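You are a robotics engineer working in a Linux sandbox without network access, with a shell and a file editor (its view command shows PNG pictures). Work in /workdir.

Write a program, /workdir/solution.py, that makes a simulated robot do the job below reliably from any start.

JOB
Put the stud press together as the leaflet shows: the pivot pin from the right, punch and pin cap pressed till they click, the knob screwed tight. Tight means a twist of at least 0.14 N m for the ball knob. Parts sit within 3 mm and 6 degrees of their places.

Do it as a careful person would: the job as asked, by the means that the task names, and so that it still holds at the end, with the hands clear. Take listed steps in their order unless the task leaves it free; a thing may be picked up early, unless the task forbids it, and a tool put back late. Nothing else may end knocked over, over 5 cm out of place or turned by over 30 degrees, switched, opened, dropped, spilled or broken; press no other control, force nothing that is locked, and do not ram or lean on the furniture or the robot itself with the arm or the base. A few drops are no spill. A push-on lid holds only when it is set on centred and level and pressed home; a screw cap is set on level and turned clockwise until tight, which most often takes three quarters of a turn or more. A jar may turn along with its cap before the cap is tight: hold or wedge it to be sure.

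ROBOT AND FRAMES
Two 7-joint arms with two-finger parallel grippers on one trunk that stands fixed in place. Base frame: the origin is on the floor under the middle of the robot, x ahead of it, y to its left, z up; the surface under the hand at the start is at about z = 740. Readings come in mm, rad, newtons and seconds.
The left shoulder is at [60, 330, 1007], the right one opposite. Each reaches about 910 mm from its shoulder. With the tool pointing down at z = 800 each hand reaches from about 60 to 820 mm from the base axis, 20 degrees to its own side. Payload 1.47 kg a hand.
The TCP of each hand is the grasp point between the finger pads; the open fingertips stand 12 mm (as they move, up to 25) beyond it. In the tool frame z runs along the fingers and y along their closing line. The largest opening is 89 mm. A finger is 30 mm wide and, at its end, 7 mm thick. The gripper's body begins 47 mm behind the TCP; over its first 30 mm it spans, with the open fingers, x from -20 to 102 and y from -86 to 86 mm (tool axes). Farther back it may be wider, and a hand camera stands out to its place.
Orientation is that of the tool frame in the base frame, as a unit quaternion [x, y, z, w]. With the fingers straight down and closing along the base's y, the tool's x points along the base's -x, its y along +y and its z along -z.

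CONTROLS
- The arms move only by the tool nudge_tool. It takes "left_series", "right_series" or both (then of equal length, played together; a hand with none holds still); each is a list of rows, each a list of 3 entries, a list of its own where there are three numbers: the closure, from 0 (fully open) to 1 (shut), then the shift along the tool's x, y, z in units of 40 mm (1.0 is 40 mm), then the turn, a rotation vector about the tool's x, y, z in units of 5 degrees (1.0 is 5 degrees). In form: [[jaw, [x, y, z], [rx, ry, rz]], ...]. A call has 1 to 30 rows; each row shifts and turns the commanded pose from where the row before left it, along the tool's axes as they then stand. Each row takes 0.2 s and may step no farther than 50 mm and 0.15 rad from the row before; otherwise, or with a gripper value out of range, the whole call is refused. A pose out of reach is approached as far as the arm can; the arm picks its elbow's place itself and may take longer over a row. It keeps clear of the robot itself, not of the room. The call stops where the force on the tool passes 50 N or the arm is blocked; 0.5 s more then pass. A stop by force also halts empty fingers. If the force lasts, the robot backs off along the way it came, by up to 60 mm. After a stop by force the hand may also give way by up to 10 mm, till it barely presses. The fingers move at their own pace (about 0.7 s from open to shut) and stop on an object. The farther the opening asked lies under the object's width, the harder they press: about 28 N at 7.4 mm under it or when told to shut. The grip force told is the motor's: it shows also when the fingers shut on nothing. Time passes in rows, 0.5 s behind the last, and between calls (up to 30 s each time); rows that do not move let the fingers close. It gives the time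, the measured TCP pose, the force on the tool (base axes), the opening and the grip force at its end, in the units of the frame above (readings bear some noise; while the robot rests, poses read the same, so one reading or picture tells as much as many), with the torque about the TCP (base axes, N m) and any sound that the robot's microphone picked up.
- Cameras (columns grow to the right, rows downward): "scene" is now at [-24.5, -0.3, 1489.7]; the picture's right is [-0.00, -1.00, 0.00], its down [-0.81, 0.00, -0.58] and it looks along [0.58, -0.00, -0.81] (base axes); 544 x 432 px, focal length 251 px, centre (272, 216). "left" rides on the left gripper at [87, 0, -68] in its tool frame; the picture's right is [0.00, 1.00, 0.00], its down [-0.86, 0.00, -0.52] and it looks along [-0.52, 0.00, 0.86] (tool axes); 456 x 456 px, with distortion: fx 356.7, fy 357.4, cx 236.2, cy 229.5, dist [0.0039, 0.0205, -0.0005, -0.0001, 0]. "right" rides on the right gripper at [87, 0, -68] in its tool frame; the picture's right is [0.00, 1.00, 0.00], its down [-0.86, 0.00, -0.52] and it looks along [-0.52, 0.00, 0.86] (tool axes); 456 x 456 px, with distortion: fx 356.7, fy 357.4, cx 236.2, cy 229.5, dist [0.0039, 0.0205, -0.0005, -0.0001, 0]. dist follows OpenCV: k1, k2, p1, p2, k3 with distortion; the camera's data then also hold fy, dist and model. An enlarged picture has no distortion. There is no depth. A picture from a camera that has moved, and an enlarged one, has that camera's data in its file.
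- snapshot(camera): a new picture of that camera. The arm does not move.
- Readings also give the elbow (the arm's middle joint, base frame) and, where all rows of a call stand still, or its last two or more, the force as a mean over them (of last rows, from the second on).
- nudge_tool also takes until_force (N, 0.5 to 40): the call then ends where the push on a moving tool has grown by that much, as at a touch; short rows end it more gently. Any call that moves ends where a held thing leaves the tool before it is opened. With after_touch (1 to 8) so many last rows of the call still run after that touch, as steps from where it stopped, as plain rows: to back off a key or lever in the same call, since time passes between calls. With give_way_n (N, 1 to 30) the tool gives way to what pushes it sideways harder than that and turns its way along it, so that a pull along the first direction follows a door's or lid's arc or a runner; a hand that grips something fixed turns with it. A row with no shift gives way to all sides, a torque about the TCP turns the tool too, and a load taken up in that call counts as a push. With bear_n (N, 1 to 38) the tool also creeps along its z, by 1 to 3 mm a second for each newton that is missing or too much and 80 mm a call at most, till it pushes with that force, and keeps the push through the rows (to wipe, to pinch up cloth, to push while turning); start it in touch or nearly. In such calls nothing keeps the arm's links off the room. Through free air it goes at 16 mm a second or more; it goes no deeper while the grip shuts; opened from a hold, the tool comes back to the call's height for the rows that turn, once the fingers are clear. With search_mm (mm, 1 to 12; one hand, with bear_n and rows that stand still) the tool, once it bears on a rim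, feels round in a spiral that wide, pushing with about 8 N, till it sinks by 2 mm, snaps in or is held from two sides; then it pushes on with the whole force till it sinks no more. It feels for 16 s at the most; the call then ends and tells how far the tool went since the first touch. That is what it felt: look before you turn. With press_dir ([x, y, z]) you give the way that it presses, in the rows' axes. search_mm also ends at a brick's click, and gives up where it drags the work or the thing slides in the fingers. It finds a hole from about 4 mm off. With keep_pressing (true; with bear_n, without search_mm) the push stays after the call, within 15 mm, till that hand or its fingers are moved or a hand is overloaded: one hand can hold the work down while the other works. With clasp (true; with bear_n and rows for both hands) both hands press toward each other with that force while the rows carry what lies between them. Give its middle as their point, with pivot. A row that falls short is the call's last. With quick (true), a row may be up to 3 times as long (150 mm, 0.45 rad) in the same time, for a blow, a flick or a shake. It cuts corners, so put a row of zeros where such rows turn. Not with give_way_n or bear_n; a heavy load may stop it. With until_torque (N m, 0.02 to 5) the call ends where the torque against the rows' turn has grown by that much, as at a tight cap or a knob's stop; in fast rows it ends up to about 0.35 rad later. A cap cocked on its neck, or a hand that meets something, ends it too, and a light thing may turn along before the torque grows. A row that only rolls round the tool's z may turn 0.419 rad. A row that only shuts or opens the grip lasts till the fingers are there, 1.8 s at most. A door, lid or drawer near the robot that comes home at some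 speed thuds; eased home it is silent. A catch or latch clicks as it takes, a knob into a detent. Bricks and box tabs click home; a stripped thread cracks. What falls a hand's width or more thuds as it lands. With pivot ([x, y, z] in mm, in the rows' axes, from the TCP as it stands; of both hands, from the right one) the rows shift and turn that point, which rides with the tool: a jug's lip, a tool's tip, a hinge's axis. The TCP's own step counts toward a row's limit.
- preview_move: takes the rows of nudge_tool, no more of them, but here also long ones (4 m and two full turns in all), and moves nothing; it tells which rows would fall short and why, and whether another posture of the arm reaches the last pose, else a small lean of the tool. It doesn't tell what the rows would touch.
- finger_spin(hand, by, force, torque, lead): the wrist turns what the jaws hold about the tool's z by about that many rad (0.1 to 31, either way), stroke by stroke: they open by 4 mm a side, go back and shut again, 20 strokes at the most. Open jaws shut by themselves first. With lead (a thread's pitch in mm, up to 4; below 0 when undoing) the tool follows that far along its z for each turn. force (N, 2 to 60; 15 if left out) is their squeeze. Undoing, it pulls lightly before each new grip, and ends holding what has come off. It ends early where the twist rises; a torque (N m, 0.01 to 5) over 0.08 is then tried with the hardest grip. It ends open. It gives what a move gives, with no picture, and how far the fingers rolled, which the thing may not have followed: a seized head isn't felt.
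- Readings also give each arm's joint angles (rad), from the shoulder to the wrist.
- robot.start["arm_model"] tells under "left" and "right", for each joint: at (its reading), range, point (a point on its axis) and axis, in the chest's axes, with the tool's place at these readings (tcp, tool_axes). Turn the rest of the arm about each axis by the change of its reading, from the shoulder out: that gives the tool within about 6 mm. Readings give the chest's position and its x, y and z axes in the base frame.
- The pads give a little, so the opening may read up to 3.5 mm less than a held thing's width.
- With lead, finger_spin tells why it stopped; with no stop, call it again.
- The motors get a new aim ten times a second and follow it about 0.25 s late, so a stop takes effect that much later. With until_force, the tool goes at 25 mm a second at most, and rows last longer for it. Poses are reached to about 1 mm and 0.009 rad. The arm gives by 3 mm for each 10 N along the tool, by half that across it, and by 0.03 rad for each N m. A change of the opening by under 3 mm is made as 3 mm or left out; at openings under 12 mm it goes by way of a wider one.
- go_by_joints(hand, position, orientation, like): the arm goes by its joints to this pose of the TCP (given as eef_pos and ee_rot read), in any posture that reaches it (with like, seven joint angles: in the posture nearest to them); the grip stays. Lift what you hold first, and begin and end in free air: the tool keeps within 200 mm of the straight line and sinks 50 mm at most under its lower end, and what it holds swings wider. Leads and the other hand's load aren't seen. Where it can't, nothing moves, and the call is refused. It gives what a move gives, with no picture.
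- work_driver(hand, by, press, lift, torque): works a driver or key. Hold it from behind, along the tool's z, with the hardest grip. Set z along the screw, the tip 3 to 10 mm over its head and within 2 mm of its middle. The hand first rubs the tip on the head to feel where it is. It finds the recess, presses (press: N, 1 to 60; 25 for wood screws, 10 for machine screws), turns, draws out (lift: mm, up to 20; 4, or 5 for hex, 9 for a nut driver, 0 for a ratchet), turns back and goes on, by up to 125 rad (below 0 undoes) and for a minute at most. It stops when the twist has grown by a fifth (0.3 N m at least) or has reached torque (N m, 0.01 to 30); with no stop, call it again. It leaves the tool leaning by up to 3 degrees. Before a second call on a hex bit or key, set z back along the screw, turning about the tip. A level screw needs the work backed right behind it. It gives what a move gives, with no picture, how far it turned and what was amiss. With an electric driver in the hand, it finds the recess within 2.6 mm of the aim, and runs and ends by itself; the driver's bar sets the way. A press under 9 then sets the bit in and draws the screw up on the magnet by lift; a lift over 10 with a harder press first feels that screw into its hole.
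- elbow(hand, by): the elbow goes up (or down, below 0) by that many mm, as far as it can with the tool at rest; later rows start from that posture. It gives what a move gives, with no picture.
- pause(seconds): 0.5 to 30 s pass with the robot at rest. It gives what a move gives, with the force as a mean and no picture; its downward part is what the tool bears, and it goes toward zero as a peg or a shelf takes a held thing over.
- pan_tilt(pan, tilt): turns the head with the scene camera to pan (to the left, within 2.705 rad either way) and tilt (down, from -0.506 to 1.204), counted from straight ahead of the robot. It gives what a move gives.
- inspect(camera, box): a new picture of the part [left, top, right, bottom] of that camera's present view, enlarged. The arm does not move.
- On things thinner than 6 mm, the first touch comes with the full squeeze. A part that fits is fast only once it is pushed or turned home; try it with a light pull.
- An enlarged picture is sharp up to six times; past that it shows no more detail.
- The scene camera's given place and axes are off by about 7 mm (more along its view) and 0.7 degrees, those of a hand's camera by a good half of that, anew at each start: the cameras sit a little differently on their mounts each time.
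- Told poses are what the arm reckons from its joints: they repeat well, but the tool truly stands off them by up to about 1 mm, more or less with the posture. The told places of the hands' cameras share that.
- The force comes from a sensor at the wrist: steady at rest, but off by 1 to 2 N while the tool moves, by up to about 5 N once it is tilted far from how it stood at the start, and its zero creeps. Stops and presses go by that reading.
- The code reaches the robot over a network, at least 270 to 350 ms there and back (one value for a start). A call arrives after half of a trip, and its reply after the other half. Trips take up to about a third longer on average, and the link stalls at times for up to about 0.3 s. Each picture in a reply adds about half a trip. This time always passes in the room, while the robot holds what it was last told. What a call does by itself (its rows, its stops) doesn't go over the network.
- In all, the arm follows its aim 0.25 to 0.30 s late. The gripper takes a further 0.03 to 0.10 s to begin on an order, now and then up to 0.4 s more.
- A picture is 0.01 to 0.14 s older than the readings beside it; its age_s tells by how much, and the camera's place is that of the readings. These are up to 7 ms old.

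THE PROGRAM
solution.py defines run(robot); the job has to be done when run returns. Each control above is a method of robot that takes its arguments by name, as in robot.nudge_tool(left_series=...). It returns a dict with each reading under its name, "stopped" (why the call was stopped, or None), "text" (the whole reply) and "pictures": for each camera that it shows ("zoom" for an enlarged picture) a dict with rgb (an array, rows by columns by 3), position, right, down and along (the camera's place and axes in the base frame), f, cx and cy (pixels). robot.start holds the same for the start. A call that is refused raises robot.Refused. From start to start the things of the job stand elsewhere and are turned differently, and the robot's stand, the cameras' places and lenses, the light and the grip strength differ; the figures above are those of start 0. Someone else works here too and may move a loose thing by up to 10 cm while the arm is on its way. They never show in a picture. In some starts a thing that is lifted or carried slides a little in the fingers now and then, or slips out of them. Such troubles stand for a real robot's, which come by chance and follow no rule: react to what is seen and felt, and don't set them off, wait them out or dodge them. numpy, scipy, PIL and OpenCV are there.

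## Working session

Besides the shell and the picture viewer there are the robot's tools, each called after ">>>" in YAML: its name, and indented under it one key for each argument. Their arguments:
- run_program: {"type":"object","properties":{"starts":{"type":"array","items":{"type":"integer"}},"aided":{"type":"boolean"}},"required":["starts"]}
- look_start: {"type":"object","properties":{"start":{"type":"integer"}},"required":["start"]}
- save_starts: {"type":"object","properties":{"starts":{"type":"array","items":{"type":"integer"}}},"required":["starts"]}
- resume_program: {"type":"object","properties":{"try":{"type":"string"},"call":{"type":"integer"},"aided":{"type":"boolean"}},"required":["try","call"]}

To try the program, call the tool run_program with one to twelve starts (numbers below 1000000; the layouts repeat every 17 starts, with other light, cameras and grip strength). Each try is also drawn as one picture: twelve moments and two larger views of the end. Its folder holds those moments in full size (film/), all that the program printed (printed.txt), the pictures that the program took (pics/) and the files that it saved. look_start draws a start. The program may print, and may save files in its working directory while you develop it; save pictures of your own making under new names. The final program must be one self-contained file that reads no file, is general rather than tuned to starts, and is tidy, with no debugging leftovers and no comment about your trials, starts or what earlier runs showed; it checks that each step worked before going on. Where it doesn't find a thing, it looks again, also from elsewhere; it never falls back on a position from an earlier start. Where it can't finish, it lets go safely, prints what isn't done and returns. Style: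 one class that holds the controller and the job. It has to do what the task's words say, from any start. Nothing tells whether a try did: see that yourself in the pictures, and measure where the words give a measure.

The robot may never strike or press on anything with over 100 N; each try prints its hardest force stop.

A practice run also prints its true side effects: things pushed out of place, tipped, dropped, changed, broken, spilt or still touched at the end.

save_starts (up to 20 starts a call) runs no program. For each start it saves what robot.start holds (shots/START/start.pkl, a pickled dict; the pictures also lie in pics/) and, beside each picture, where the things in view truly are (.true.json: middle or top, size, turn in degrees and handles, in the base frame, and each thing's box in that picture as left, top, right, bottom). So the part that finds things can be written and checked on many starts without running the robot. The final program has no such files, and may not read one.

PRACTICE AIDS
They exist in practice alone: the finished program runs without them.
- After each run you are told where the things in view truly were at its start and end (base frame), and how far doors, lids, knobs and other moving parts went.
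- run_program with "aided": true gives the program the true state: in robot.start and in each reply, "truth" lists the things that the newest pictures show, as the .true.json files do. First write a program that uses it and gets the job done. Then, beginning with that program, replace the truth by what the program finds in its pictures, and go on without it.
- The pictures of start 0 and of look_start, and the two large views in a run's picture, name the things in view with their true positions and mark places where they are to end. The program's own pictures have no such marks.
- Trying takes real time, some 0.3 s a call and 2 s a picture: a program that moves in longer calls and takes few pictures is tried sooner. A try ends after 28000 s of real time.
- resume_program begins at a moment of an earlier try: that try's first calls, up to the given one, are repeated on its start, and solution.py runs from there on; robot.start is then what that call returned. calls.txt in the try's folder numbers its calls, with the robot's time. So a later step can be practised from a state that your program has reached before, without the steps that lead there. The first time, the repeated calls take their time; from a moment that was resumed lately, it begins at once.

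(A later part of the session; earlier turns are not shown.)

```bash
cd /workdir && wc -l src/* && cat dev/build.sh && cat dev/e8.py dev/e22.py && cat dev/devbase.py && cat dev/sum.sh
```

```text
  400 src/a_geom.py
  349 src/b_arm.py
  456 src/c_eye.py
  521 src/d_job.py
 1726 total
#!/bin/bash
# dev build: sources + dev helpers + given experiment
cd /workdir; cat src/[a-y]_*.py dev/devbase.py "$@" > solution.py; python3 -m py_compile solution.py
def run(robot):
    s=Dev(robot)
    if 'truth' in robot.start: s.S0=s.true_station()
    s.run()
class Drop(Dev):
    """practice: every part is let fall once, early in its first lift"""
    dropped=()
    def pick(self,hand,name,grip,width):
        giver=self.holder(name); super().pick(hand,name,grip,width)
        if giver or name in self.done or name in self.dropped or name=='knob' and norm(self.place(name)[:3,3]-self.goals[name][:3,3])<40: return
        self.dropped+=(name,); h=np.random.default_rng(int(abs(self.robot.start['pictures']['scene']['position'][0])*100)+len(self.dropped)).uniform(12,35)
        self.slide(hand,pose(UP*h)@self.tool(hand),12); self.open_to(hand,width+10); self.held.pop(hand)
        self.slide(hand,pose(UP*30)@self.tool(hand)); self.open_to(hand,0); log('DROPPED',name,round(h))
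        raise RuntimeError(f'the {name} slipped out')
class Shove(Dev):
    """practice: the press is shoved, unknown to the controller, half-way through the set-up"""
    shoved=False
    def outlooks(self,hand):
        if hand=='right' and not self.shoved:
            self.shoved=True; T=pointing((-130,3,160),(0,0,-1),(0,1,0))
            self.open_to('left',0); self.travel('left',T); self.slide('left',pose((0,0,-128))@T)
            self.slide('left',pose((75,0,-128))@T,4); self.slide('left',pose((55,0,-128))@T,10); self.slide('left',pose((30,0,150))@T); self.open_to('left',89); self.park('left'); log('SHOVED')
        return super().outlooks(hand)
def run(robot):
    c=tuple(int(x) for x in [t for t in robot.start['truth'] if t['name']=='press frame'][0]['centre'][:2])
    s={(480,10):Shove,(480,-40):Drop,(430,60):Drop}.get(c,Dev)(robot)
    s.S0=s.true_station()
    s.run()


import time as _time, pickle as _pickle
from PIL import Image as _Image
_T0=_time.time()
NAMES={'press frame':'frame','cup die':'die','return spring':'spring','press ram':'ram','stud punch':'punch','press lever':'lever','pivot pin':'pin','pin cap':'cap','ball knob':'knob'}
_log=open('log.txt','a')
def log(*a):
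    print(*[np.round(x,2).tolist() if isinstance(x,(np.ndarray,float,np.floating)) else x for x in a],file=_log,flush=True)
def print(*a,file=None,flush=True,_p=print): _p(*a,file=_log,flush=True)
class Dev(StudPress):
    def call(self,control,**k):
        self.n=getattr(self,'n',0)+1
        try: r=super().call(control,**k)
        except self.robot.Refused as e:
            log(f'#{self.n}',control,'REFUSED',e); self.n-=1; raise
        hs=[k['hand']] if 'hand' in k else [h for h in self.hands if h+'_series' in k]
        for h in hs:
            known=('time','left_','right_','chest','head pan','left joints','right joints')
            extra=[l for l in r['text'].split('\n') if not l.startswith(known)]
            log(f'#{self.n} t{r["time"]:.0f}',control[:5],h[0],self.tool(h)[:3,3].round(1),'w',self.width(h),'F',self.force(h).round(1),{a:np.round(b,2).tolist() for a,b in k.items() if a not in('hand','position','orientation','like','left_series','right_series')} or '',
                ('dq',round(float(abs(self.joints(h)-k['like']).max()),2),self.joints(h).round(1).tolist()) if 'like' in k else '',' | '.join(extra))
        for h in self.hands:
            p=self.tool(h)[:3,3]; o=self.__dict__.setdefault('lastp',{}).get(h,p); self.lastp[h]=p
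            if h not in hs and control=='nudge_tool' and norm(p-o)>1.2: log('   idle',h[0],p.round(1),'moved',(p-o).round(1),'F',self.force(h).round(1))
        if not hs: log(f'#{self.n}',control,k.get('camera',''))
        for t in r.get('truth',[]):
            self.truth=getattr(self,'truth',{}); self.truth[t['name']]=t
        return r
    def note(self,*a):
        try: self.note_(*a)
        except Exception as e: log('NOTE FAILED',repr(e))
    def note_(self,name,views,at,rough,fine,ev,sh):
        m=lambda T: carry(T,MIDDLES[name]); self.k=getattr(self,'k',0)+1
        t=[t for n,t in getattr(self,'truth',{}).items() if NAMES.get(n)==name]
        log(f'  M{self.k}',name,''.join(v.camera[0] for v in views),'at',fine[:3,3].round(1),'ax',fine[:3,2].round(3).tolist(),'d',(m(fine)-m(at)).round(1),round(float(angle(at[:3,2],fine[:3,2])),1),'r-f',round(float(norm(m(fine)-m(rough))),1),'ev',ev,'sh',sh if sh is not ev else '',
            ('true',(np.array(t[0]['centre'])-self.S0[:3,3]).tolist(),t[0]['tilt']) if t and hasattr(self,'S0') else '')
        ims=[]
        for v in views[-4:]:
            im=np.clip(v.rgb-2,0,255).astype(np.uint8).copy(); E=self.eye(v)
            for nm,T,col in ((name,fine,(255,0,255)),('frame',self.frame,(0,255,255)))[:1 if name=='frame' else 2]:
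                p=carry(T,outline(LOOKS[nm][0],(inv(T)@E)[:3,3],1.0)[0]); p=p[cover(p,E[:3,3],self.screens(v,nm)+(solids(SHAPES[name],fine) if nm=='frame' and name!='frame' else []),1.5)==0]
                u=project(v,carry(inv(E),p)); u=np.round(u[inside(v,u)]).astype(int); im[u[:,1],u[:,0]]=col
            if im.shape[0]>500:
                u=project(v,carry(inv(E),m(fine))).astype(int); im=np.array(_Image.fromarray(im).crop((u[0]-220,u[1]-220,u[0]+220,u[1]+220)))
            ims.append(np.pad(im,((0,456-im.shape[0]),(0,0),(0,0))))
        if ims: _Image.fromarray(np.hstack(ims)).save(f'M{self.k:02d}_{name}.jpg',quality=92)
    def checkpoint(self,name):
        dump(self,f's_{name}.pkl'); log('CHECKPOINT',name,self.n,round(_time.time()-_T0),'cpu',round(_time.process_time()),'MB',__import__('resource').getrusage(0).ru_maxrss//1024)
    def true_station(self):
        self.truth={t['name']:t for t in self.robot.start['truth']}
        c=self.truth['press frame']['centre']; return pose((c[0]-10,c[1],749))
    def true_pos(self,name):
        t=[t for n,t in self.truth.items() if NAMES.get(n)==name][0]
        return np.array(t['centre'])-self.S0[:3,3],t['yaw'],t['tilt']
    def see(self,name=None,box=None):
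        if box is None:
            r=self.call('snapshot',camera='scene')
        else: r=self.call('inspect',camera='scene',box=box)
        if name: log('  TRUE',name,*self.true_pos(name))
    def zoom(self,cam,point,radius):
        if cam=='scene':
            p=self.robot.start['pictures']['scene']; C=np.eye(4); C[:3,:3]=np.c_[p['right'],p['down'],p['along']]; C[:3,3]=p['position']; C=inv(self.S0)@C; W,H=544,432
        else: p=self.robot.start['pictures'][cam]; C=self.tool(cam)@CAMERA; W=H=456
        x,y,z=carry(inv(C),np.array([point],float))[0]; u,v,r=p['cx']+p['f']*x/z,p['cy']+p['f']*y/z,p['f']*radius/z
        b=[int(np.clip(a,0,m)) for a,m in zip((u-r,v-r,u+r,v+r),(W,H,W,H))]
        return self.call('inspect',camera=cam,box=b)
    def true_parts(self):
        self.parts=dict(SOCKETS)
        for n,(h,turn) in {'ram':(10,(0,0,0)),'spring':(0,DOWN),'cap':(0,DOWN),'knob':(0,DOWN)}.items():
            self.parts[n]=pose(self.true_pos(n)[0]*[1,1,0]+[0,0,h],turn)
        c,yaw,_=self.true_pos('lever')
        self.parts['lever']=pose((c[0],c[1],10),(0,0,yaw+90))@pose((83.5,0,0),(0,180,0))
def pack(v):
    d=dict(vars(v)); d['maps']={}; d.pop('image'); d['rgb']=cv2.imencode('.png',np.clip(v.rgb-1.5,0,255).astype(np.uint8))[1]; return d
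def dump(s,name):
    d={k:v for k,v in s.__dict__.items() if k not in('robot','troubles','read','templates','sightings','views','plain')}
    d['read']={k:v for k,v in s.read.items() if k!='pictures'}; d['views']=[pack(v) for v in s.views]
    d['plain']={k:pack(v) for k,v in s.plain.items()}
    _pickle.dump(d,open(name,'wb'))

def unpack(d):
    v=SimpleNamespace(**d); v.rgb=cv2.imdecode(v.rgb,1).astype(np.float32)+2; v.image=np.sqrt(v.rgb*(120/np.median(v.rgb)))*16; return v
def resumed(robot,path):
    d=_pickle.load(open(path,'rb')); now=dict(robot.start)
    robot.start.update({k:d['read'][k] for k in('arm_model','chest axes','chest position')}); robot.start['pictures']={}
    s=Dev(robot); s.__dict__.update(d); s.n0=s.n; s.k=0; s.views=[unpack(v) for v in s.views]; s.plain={k:unpack(v) for k,v in s.plain.items()}
    return s
#!/bin/bash
# summary of a batch
for d in /workdir/runs/$1*; do echo "== $(basename $d) $(tail -n 3 $d/printed.txt | cut -c1-200)"; grep -E "^At the|CHECKP|While|Not fitted|put together|twist|FAILED|TORQUES|crack|thud|REFUSED" $d/log.txt | sed 's/CHECKPOINT \([a-z]*\) \([0-9]*\) .*MB \([0-9]*\)/\1@\2/; s/^#\([0-9]*\) .*finge.*stopped:/#\1 spin:/; s/ go_by_joints REFUSED.*/REF/; s/   idle.*moved/idle/' | cut -c1-160 | tr '\n' ';'; echo " MB $(grep CHECKP $d/log.txt | tail -1 | sed 's/.*MB//')"; done
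```

```bash
cd /workdir && cat src/a_geom.py
```

```text
"""Assembles the stud press from its leaflet with two arms.

Lengths are in mm.  Everything is planned in the station frame: its origin lies on the board's
top, where the ram's axis meets it at the start, x points from the lever's knob to the fork, y to the left, z up.
A part's own z axis is the way in which it is pushed home.
"""
import collections
import itertools
from types import SimpleNamespace

import cv2
import numpy as np
from numpy.linalg import inv, norm
from scipy.optimize import least_squares
from scipy.spatial import ConvexHull
from scipy.spatial.transform import Rotation


# ---------------------------------------------------------------- geometry

def pose(at=(0, 0, 0), turn=(0, 0, 0)):
    """A 4x4 pose from a position and a rotation vector in degrees, or a stack of such poses."""
    out = np.zeros(np.broadcast_shapes(np.shape(at), np.shape(turn))[:-1] + (4, 4))
    out[..., :3, :3] = Rotation.from_rotvec(np.radians(turn)).as_matrix()
    out[..., :3, 3], out[..., 3, 3] = at, 1
    return out


def carry(frame, points):
    """Points moved by one pose, or by each pose of a stack."""
    return points @ np.swapaxes(frame[..., :3, :3], -1, -2) + (
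        frame[:3, 3] if frame.ndim == 2 else frame[:, None, :3, 3])


def unit(vector):
    return np.asarray(vector, float) / np.maximum(norm(vector, axis=-1, keepdims=True), 1e-9)


def angle(a, b):
    """The angle between two directions, in degrees."""
    return np.degrees(np.arccos(np.clip(unit(a) @ unit(b), -1, 1)))


def realigned(old, new):
    """A round part's new pose, spun about its axis so that it differs least from the old one."""
    turn = unit(np.cross(old[:3, 2], new[:3, 2])) * angle(old[:3, 2], new[:3, 2])
    return pose(new[:3, 3], turn) @ pose(-old[:3, 3]) @ old


def box(x, y, z, frame=np.eye(4), fillet=0.0):
    ends = np.array([x, y, z], float)
    return 'box', frame @ pose(ends.mean(1)), np.r_[abs(ends[:, 1] - ends[:, 0]) / 2, fillet]


def lathe(profile, frame=np.eye(4)):
    """A body of revolution about z; its profile lists (z, radius) with z rising on the outside."""
    return 'lathe', frame, np.array(profile, float)


def hull(corners):
    """The convex body with these corners."""
    return 'hull', np.eye(4), ConvexHull(corners)


def moved(things, frame):
    return [(kind, frame @ at, data) for kind, at, data in things]


def solids(shapes, frame=np.eye(4)):
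    """Shapes as boxes and cylinders: (kind, pose, half sizes)."""
    out = []
    for kind, at, data in shapes:
        if kind == 'hull':
            kind, at, data = box(*zip(data.min_bound, data.max_bound), at)
        if kind == 'box':
            out.append((kind, frame @ at, data[:3]))
            continue
        for (z0, r0), (z1, r1) in zip(data, data[1:]):
            if z1 > z0 and min(r0, r1) > 0:
                middle = frame @ at
                middle[:3, 3] += middle[:3, 2] * (z0 + z1) / 2
                out.append(('cylinder', middle, np.array([min(r0, r1)] * 2 + [(z1 - z0) / 2])))
    return out


def distance(points, things, far=80.0):
    """The signed distance of each point from the nearest solid, up to far."""
    flat = points.reshape(-1, 3).astype(np.float32)
    out = np.full(len(flat), far, np.float32)
    low, high = flat.min(0) - far, flat.max(0) + far
    for kind, at, half in things:
        reach = abs(at[:3, :3]) @ half
        if (at[:3, 3] + reach < low).any() or (at[:3, 3] - reach > high).any():
            continue
        at = at.astype(np.float32)
        x, y, z = abs(at[:3, :3].T @ flat.T - (at[:3, 3] @ at[:3, :3])[:, None])
        if kind == 'ball':
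            np.minimum(out, np.sqrt(x * x + y * y + z * z) - float(half[0]), out=out)
            continue
        if kind == 'cylinder':
            x = np.sqrt(x * x + y * y)
            y = np.full_like(x, -far)
        x, y, z = x - float(half[0]), y - float(half[1]), z - float(half[2])
        outside = np.sqrt(np.maximum(x, 0) ** 2 + np.maximum(y, 0) ** 2 + np.maximum(z, 0) ** 2)
        np.minimum(out, outside + np.minimum(np.maximum(np.maximum(x, y), z), 0), out=out)
    return out.reshape(points.shape[:-1])


def skin(things, step):
    """Points on the surfaces of solids, about step apart."""
    out = []
    for kind, at, half in things:
        axes = [np.linspace(-h, h, int(2 * h / step) + 2) for h in half]
        if kind == 'box':
            grid = np.stack(np.meshgrid(*axes), -1).reshape(-1, 3)
            grid = grid[np.isclose(abs(grid), half).any(1)]
        else:
            round_ = np.linspace(0, 2 * np.pi, max(8, int(6.3 * half[0] / step)), endpoint=False)
            grid = np.array([[half[0] * np.cos(a), half[0] * np.sin(a), z] for a in round_ for z in axes[2]])
        out.append(carry(at, grid))
    return np.vstack(out)


def cover(points, eye, things, shrink=0.3):
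    """The share of the way from each point to the eye at which it leaves the last solid; 0 if it is free."""
    out = np.zeros(len(points))
    for kind, at, half in things:
        start = (points - at[:3, 3]) @ at[:3, :3]
        ray = (eye - at[:3, 3]) @ at[:3, :3] - start + 1e-7
        size = half - np.minimum(shrink, half / 2)
        low, high = (-size - start) / ray, (size - start) / ray
        near, far = np.minimum(low, high), np.maximum(low, high)
        if kind != 'box':
            n = 2 if kind == 'cylinder' else 3
            a, b = (ray[:, :n] ** 2).sum(1), (start[:, :n] * ray[:, :n]).sum(1)
            root = np.sqrt(np.maximum(b * b - a * ((start[:, :n] ** 2).sum(1) - size[0] ** 2), 0))
            near[:, :n], far[:, :n] = ((-b - root) / a)[:, None], ((-b + root) / a)[:, None]
        far = np.minimum(far.min(1), 1)
        out = np.maximum(out, far * (near.max(1) < far))
    return out


def outline(shapes, eye, step):
    """Points and tangents of the edges and silhouettes that the shapes show to the eye."""
    points, tangents = [np.zeros((0, 3))], [np.zeros((0, 3))]

    def line(at, a, b):
        count = int(norm(b - a) / step + 0.7)
        share = (np.arange(count)[:, None] + 0.5) / max(count, 1)
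        points.append(carry(at, a + share * (b - a)))
        tangents.append(np.tile(at[:3, :3] @ unit(b - a), (count, 1)))

    for kind, at, data in shapes:
        local = (eye - at[:3, 3]) @ at[:3, :3]
        if kind == 'hull':
            for (face, corner), beside in np.ndenumerate(data.neighbors):
                planes = data.equations[[face, beside]]
                if face < beside and angle(*planes[:, :3]) > 1 and (planes @ np.r_[local, 1]).max() > 0:
                    line(at, *data.points[np.delete(data.simplices[face], corner)])
            continue
        if kind == 'box':
            core, fillet = data[:3] - data[3], data[3]
            for axis, one, two in itertools.product(range(3), (-1, 1), (-1, 1)):
                sign, along = np.roll([0, one, two], axis), np.eye(3)[axis]
                facing = (sign * local > data[:3]).sum()
                if facing:
                    out = unit(sign if facing == 2 else np.cross(along, local - sign * core))
                    middle = sign * core + out * np.sign(out @ sign) * fillet
                    line(at, middle - along * core, middle + along * core)
            continue
        slopes = unit(np.diff(data, axis=0))
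        for i, (z, r) in enumerate(data):
            faces = slopes[max(i - 1, 0):i + 1]
            turn = np.linspace(0, 2 * np.pi, int(6.3 * r / step), endpoint=False)
            out = np.c_[np.cos(turn), np.sin(turn), 0 * turn]
            rim = out * r + [0, 0, z]
            front = [((out * dz - [0, 0, dr]) * (local - rim)).sum(1) > 0 for dz, dr in faces]
            smooth = len(faces) == 2 and faces[0] @ faces[1] > 0.9
            seen = front[0] ^ front[-1] if smooth else front[0] | front[-1]
            points.append(carry(at, rim[seen]))
            tangents.append(np.c_[-out[:, 1], out[:, 0], 0 * turn][seen] @ at[:3, :3].T)
        for (z0, r0), (z1, r1) in zip(data, data[1:]):
            if z1 - z0 > 2:
                cosine = (r0 + (r1 - r0) / (z1 - z0) * (local[2] - z0)) / max(norm(local[:2]), 1e-6)
                for side in (-1, 1) if abs(cosine) < 1 else ():
                    turn = np.arctan2(local[1], local[0]) + side * np.arccos(cosine)
                    out = np.array([np.cos(turn), np.sin(turn), 0])
                    line(at, out * r0 + [0, 0, z0], out * r1 + [0, 0, z1])
    points, tangents = np.vstack(points), np.vstack(tangents)
    seen = cover(points, eye, solids(shapes), 1.2) == 0
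    return points[seen], tangents[seen]


def fingertip(width):
    """How far the fingertips stand beyond the TCP at this opening."""
    return np.sqrt(55 ** 2 - (width / 2 - 9) ** 2) - 30.3


def gripper(width):
    """The two pads, and the rest of the hand, in the tool frame."""
    tip, half = fingertip(width), width / 2
    pads, rest = [], [
        box((-21, 25), (-52, 52), (-85, -46)), box((-38, 38), (-52, 52), (-165, -85)),
        box((-54, -28), (-21, 21), (-118, -80)), box((70, 109), (-13, 13), (-100, -60)),
        box((38, 88), (-6, 6), (-128, -85))]
    knuckle = 51 + 0.39 * width
    for s in (-1, 1):
        pads.append(box((-15.5, 15.5), (s * half, s * (half + 6.5)), (tip - 39, tip)))
        rest += [box((-8, 8), (s * (half + 6.5), s * (half + 13)), (tip - 39, tip - 7)),
                 box((-14, 14), (s * half, s * (half + 19)), (-48, tip - 39)),
                 box((-7, 7), (s * (half + 19), s * knuckle), (-50 - 0.35 * width, tip - 54))]
    return pads, rest


def pointing(at, along, camera):
    """A tool pose from the fingers' direction and the side on which the camera is to ride."""
    out, across = pose(at), unit(np.cross(along, camera))
    out[:3, :3] = np.c_[np.cross(across, unit(along)), across, unit(along)]
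    return out


def grasp(tilt, x, z, along=0.0):
    """A part's pose in the tool frame: the point along its axis lies at x, z between the pads."""
    return pose((x, 0, z), (0, tilt, 0)) @ pose((0, 0, -along))


# ---------------------------------------------------------------- pictures

def picture(camera, data, arms=()):
    """A view: one picture with its camera's data, the arms as they stood, and room for derived maps."""
    told = pose(data['position'])
    told[:3, :3] = Rotation.from_matrix(np.c_[data['right'], data['down'], data['along']]).as_matrix()
    rgb = cv2.GaussianBlur(np.array(data['rgb'], np.float32), (0, 0), 0.8) + 2
    return SimpleNamespace(
        camera=camera, arms=arms, told=told, rgb=rgb, image=np.sqrt(rgb * (120 / np.median(rgb))) * 16, maps={},
        f=float(data['f']), centre=np.array([data['cx'], data['cy']], np.float32) - 0.5, size=np.array(rgb.shape[1::-1]))


def project(view, points):
    return points[..., :2] / np.maximum(points[..., 2:], 1) * view.f + view.centre


def inside(view, pixels, margin=0):
    return ((pixels > margin) & (pixels < view.size - 1 - margin)).all(-1)


def sample(view, values, pixels):
    """A map's values at some pixels; the map's border stands for all that lies outside."""
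    x, y = (np.clip(pixels[..., i] + 0.5, 0, view.size[i] - 1).astype(np.int32) for i in (0, 1))
    return values.reshape((-1,) + values.shape[2:]).take(y * view.size[0] + x, axis=0)


def edge_map(view, blur):
    """The edges' directions as doubled angles, spread over about blur pixels."""
    blur = 1.5 ** round(np.log(np.clip(blur, 0.7, 25)) / np.log(1.5))
    if 'edges' not in view.maps:
        x, y = (cv2.Sobel(view.image, -1, i, 1 - i, scale=1 / 8) for i in (1, 0))
        xx, yy, xy = (x * x).sum(2), (y * y).sum(2), (x * y).sum(2)
        view.maps['edges'] = np.dstack([yy - xx, -2 * xy]) / (cv2.dilate(xx + yy, np.ones((3, 3))) + 25)[..., None]
    if blur not in view.maps:
        near, wide = (cv2.GaussianBlur(view.maps['edges'], (0, 0), blur * k) for k in (1, 3))
        spread = (near - 0.6 * wide) * 1.3 * np.hypot(1, blur)
        spread /= np.maximum(norm(spread, axis=2, keepdims=True), 1)
        spread[[0, -1]] = spread[:, [0, -1]] = 0
        view.maps[blur] = spread.astype(np.float32)
    return view.maps[blur]


def tint_map(view, colour, white):
    """How much each pixel looks like a colour, from 0 to 1."""
    key = colour, *white
    if key not in view.maps:
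        r, g, b = np.log(view.rgb / white).transpose(2, 0, 1)
        sign = {'red': r - g - 0.55, 'green': np.minimum(g - r - 0.12, g - b + 0.1),
                'yellow': np.minimum(g - b - 0.68, g - r + 0.6), 'white': np.minimum(b + 0.7, b - r + 0.65),
                'black': np.minimum(-0.45 - g, 0.25 - abs(r - g)),
                'steel': np.minimum(0.27 - abs(r - g - 0.07), g - b + 0.15)}[colour]
        view.maps[key] = cv2.GaussianBlur(np.clip(sign * 5 + 0.5, 0, 1), (0, 0), 1.5)
    return view.maps[key]


def nearest_edges(view, pixels, normals, reach):
    """How far along its normal each pixel lies from an edge, and how clear that edge is."""
    steps = np.arange(-reach - 1, reach + 1.1, 0.5)
    profile = 0
    for aside in (-2, 0, 2):
        at = pixels[:, None] + normals[:, None] * steps[:, None] + normals[:, None, ::-1] * [aside, -aside]
        profile += cv2.remap(view.image, at.astype(np.float32), None, cv2.INTER_CUBIC,
                             borderMode=cv2.BORDER_REPLICATE) / 3
    slope = norm(profile[:, 2:] - profile[:, :-2], axis=2)
    before, here, after, steps = slope[:, :-2], slope[:, 1:-1], slope[:, 2:], steps[2:-2]
    peaks = (here >= before) * (here > after) * np.minimum(here, 12)
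    best = np.arange(len(pixels)), (peaks * np.exp(-1.4 * (steps / reach) ** 2)).argmax(1)
    bend = np.minimum(before - 2 * here + after, -1e-6)
    return steps[best[1]] + np.clip(0.25 * (before - after)[best] / bend[best], -0.5, 0.5), peaks[best] / 12


# ---------------------------------------------------------------- the press and its parts

UP, DOWN = np.array([0.0, 0.0, 1.0]), (180, 0, 0)
SIDE = {'left': 1, 'right': -1}
TABLE, PLINTH, HOLDER = -9.0, 21.0, 41.2
PIVOT, LEVER_ARM, CHEEK = np.array([37.8, 0.0, 204.9]), 165.0, 14.6
BENCH_TOP = pose((0, 0, 749))  # stands for the station frame until the press has been found
WOOD = np.array([1.2, 1.0, 0.62])
CAMERA = pose((87, 0, -68), (0, -31.16, 0)) @ pose(turn=(0, 0, 90))

FRAME = [
    lathe([(36.7, 17.9), (52.1, 17.9), (52.1, 5.8)]),
    lathe([(121.8, 0), (121.8, 17.9), (158.5, 17.9), (158.5, 10.8)]),
    box((21.7, 55.7), (6.1, CHEEK), (157.5, 217.4), fillet=1.2),
    box((21.7, 55.7), (-CHEEK, -6.1), (157.5, 217.4), fillet=1.2),
    lathe([(CHEEK, 4.1), (CHEEK, 0)], pose(PIVOT, (90, 0, 0))),
    lathe([(CHEEK, 4.1), (CHEEK, 0)], pose(PIVOT, (-90, 0, 0)))]
BOARD = [box((-45, 115), (-211, -179), (0, HOLDER), fillet=0.5),
         box((-135, 144.7), (-244.4, 244.4), (TABLE, 0), fillet=1.8)]
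CASTING = [
    box((-105, 125), (-55.2, 55.2), (0, PLINTH), fillet=4.5), box((-28, 110), (-37, 37), (PLINTH, 36.7)),
    box((14, 62), (-14, 14), (123, 157)), box((55, 88), (-14, 14), (100, 146)),
    box((62, 103), (-14, 14), (36, 112)), box((52, 62), (-14, 14), (36, 46)),
    box((29.7, 55.7), (-6.1, 6.1), (157, 194.2)), box((48.7, 55.7), (-6.1, 6.1), (194.2, 210))]
RING = [lathe([(0, 18.5), (4.3, 18.5), (4.3, 13.3)], pose((77.8, 122.6, 0)))]
LEAFLET = [box((0, 1), (-210, 210), (0, 297), pose((-96, 0, 0), (0, 26.8, 0))), box((-50, 97), (-210, 210), (0, 80)),
           box((0, 80), (-210, 210), (80, 180))]
BENCH = [box((-260, 700), (-1500, 1500), (-100, TABLE))]
NEIGHBOURS = [
    box((-185, 285), (-522, -268), (TABLE, 32)), box((-170, 270), (-505, -290), (TABLE, 62)),
    box((-90, 125), (282, 478), (TABLE, 36)), box((20, 200), (-800, -560), (TABLE, 90)),
    box((230, 700), (-1200, -520), (TABLE, 280))]

SHAPES = {
    'die': [lathe([(-12, 0), (-12, 11.3), (-11.3, 12), (0, 12), (0, 6), (10.5, 6), (12, 4.6), (12, 0)])],
    'spring': [lathe([(-26, 11), (-26, 13), (0, 13), (0, 11)])],
    'ram': [lathe([(-10, 0), (-10, 13), (-9, 14), (0, 14), (0, 9.5), (84.5, 9.5), (86, 8), (86, 4.4)])],
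    'punch': [lathe([(-14, 0), (-10.8, 8.9), (0, 8.9), (0, 4), (10, 4), (11, 3), (11, 0)])],
    'lever': [hull([(x, y, s * z) for x, z in ((-9.9, 1.5), (-8.9, 4.6), (-6, 10), (LEVER_ARM - 10, 10))
                    for y in (-6, 6) for s in (-1, 1)]),
              lathe([(-22, 0), (-22, 3), (-21, 4), (-10, 4), (-10, 10.3), (-8.3, 12), (10, 12), (10, 0)],
                    pose((LEVER_ARM, 0, 0))),
              lathe([(6, 4.2), (6, 0)], pose(turn=(90, 0, 0))), lathe([(6, 4.2), (6, 0)], pose(turn=(-90, 0, 0)))],
    'pin': [lathe([(-13.3, 0), (-13.3, 9), (-12.3, 10), (0, 10), (0, 4), (30, 4), (30, 3), (40, 3), (40, 0)])],
    'cap': [lathe([(-15, 0), (-15, 7), (-13, 9), (0, 9), (0, 3.5)])],
    'knob': [lathe([(-22 - 17 * np.cos(a), 17 * np.sin(a)) for a in np.radians(range(0, 141, 20))]
                   + [(0, 11), (0, 4)])]}
COILS = [lathe([(z + dz, r) for z in np.linspace(-25, -1, 6) for dz, r in ((-0.9, 11.5), (0, 13), (0.9, 11.5))])]
SOCKETS = {'die': pose((-20, -195, HOLDER), DOWN), 'punch': pose((35, -195, HOLDER), DOWN),
           'pin': pose((90, -195, HOLDER), DOWN)}
GOALS = {
    'die': pose((0, 0, 52.1), DOWN), 'spring': pose((0, 0, 158.5), DOWN), 'ram': pose((0, 0, 184.5), DOWN),
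    'punch': pose((0, 0, 98.5)), 'lever': pose(PIVOT, (0, 180, 0)),
    'pin': pose(PIVOT - [0, CHEEK, 0], (-90, 0, 0)), 'cap': pose(PIVOT + [0, CHEEK, 0], (90, 0, 0)),
    'knob': pose(PIVOT + [-LEVER_ARM, 0, 10], DOWN)}
HOVER = {'die': 17, 'spring': 10, 'ram': 92, 'punch': -3.5, 'lever': 30, 'pin': 46, 'cap': 16, 'knob': 18}
WATCHED = {'die': [(0, 0, 8), (0, 0, -3)], 'spring': [(0, 0, -2), (0, 0, -13)], 'ram': [(0, 0, 15), (0, 0, 80)],
           'punch': [(0, 0, 6)], 'lever': [(25, 0, -10), (60, 0, 0)], 'pin': [(0, 0, -3)], 'cap': [(0, 0, -3)],
           'knob': [(0, 0, -3), (0, 0, -12)]}
SPARE = 12       # how much wider than a part the fingers open on their way to it
ARM_MARGIN = 30  # the room that the robot demands between its arms
PARKED = np.array([1.5, -1.3, -0.65, 2.0, -0.8, 2.2, -2.35])  # either arm's joints, with its elbow out
TWIST = 0.2      # N m with which the knob is tightened
# Grips as (the part's pose in the tool frame, its width there), the preferred ones first.  A part can be
# fitted from a grip on its head; a grip on its stem serves to pass it to the other hand the right way round.
HEAD_GRIPS = {
    'die': [(grasp(-70, -20.2, 16), 24), (grasp(-80, -18.7, 15), 24), (grasp(-90, -17, 15), 24), (grasp(0, 0, 26.5), 24),
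            (grasp(-60, -17, 20), 24), (grasp(60, 17, 20), 24), (grasp(90, 17, 16), 24)],
    'spring': [(grasp(0, x, 32), 26) for x in (0, -8, 8)]
              + [(grasp(tilt * s, 18 * s, z), 26) for tilt, z in ((90, 16), (70, 21)) for s in (-1, 1)],
    'ram': [(grasp(0, 0, 25.5), 28)],
    'punch': [(grasp(90, 18, 17.5), 17.6), (grasp(0, 0, 26.5), 17.6), (grasp(-90, -18, 17.5), 17.6)]
             + [(grasp(65 * s, 16 * s, 21), 17.6) for s in (-1, 1)],
    'lever': [(pose((-s * x, 0, 17), (0, 0, 90 - 90 * s)), 12) for x in (75, 105, 130) for s in (-1, 1)]
             + [(pose((-x, 0, 20), (90 * s, 0, 0)), 20) for x in (90, 120) for s in (-1, 1)],
    'pin': [(grasp(0, 0, 26.5), 20)] + [(grasp(tilt * s, 17.5 * s, 17.5), 20) for tilt in (80, 90) for s in (-1, 1)],
    'cap': [(grasp(0, x, z), 18) for x in (0, -9, 9, -12, 12) for z in (31.5, 27)]
           + [(grasp(90 * s, 17.5 * s, 18.5), 18) for s in (-1, 1)],
    'knob': [(grasp(0, x, 13, -22), 34) for x in (0, -8, 8)]}
STEM_GRIPS = {
    'die': [(grasp(180, 0, 26.5), 12)],
    'ram': [(grasp(180, 0, 0, 86), 19)]
           + [(grasp(tilt * s, 0, z, along), 19) for tilt, z, along in ((87, 16, 36), (87, 16, 55), (135, 8, 68)) for s in (-1, 1)],
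    'punch': [(grasp(180, 0, 26.5), 8)],
    'pin': [(grasp(180, 0, 0, 40), 8)],
    'cap': [(grasp(180, x, 18.5), 18) for x in (0, -9, 9)],
    'knob': [(grasp(-tilt, x, 16, -22), 34) for tilt in (40, 50) for x in (0, -6)]}

# What the eye goes by: shapes, colour, points that have this colour, and the tilts at which a thing rests.
LOOKS = {
    'press': (FRAME + CASTING[:1] + BOARD + RING, 'green', [(0, 0, 140), (20, 0, 36), (40, 10, 180)], [0]),
    'frame': (FRAME + CASTING[:1], 'green', [(0, 0, 140), (20, 0, 36), (40, 10, 180)], [0]),
    'leaflet': (LEAFLET[:1], 'white', [(-78, y, 10) for y in (-200, -100, 0, 100, 200)], [0]),
    'lever': (SHAPES['lever'], 'red', [(x, 0, 0) for x in (10, 60, 110, 150)], [180, 90, -90]),
    'knob': (SHAPES['knob'], 'black', [(0, 0, -22)], [180, 107]),
    'cap': (SHAPES['cap'], 'yellow', [(6, 0, -8), (-3, 5, -8), (-3, -5, -8)], [180, 0, 90]),
    'ram': (SHAPES['ram'], 'steel', [(0, 0, z) for z in (0, 25, 50, 77)], [0, 93, 65, 45, 180]),
    'spring': (COILS, 'steel', [(0, 0, -13)], [180, 90]),
    'die': (SHAPES['die'], 'yellow', [(0, 0, -6), (0, 0, 6)], [0, 90, 120]),
    'punch': (SHAPES['punch'], 'black', [(0, 0, -6), (0, 0, 3)], [90, 115]),
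    'pin': (SHAPES['pin'], 'steel', [(0, 0, -6), (0, 0, 20)], [0, 100])}
MIDDLES = {name: np.mean(look[2], 0) for name, look in LOOKS.items()}
ROUND = [name for name in SHAPES if name != 'lever']
```

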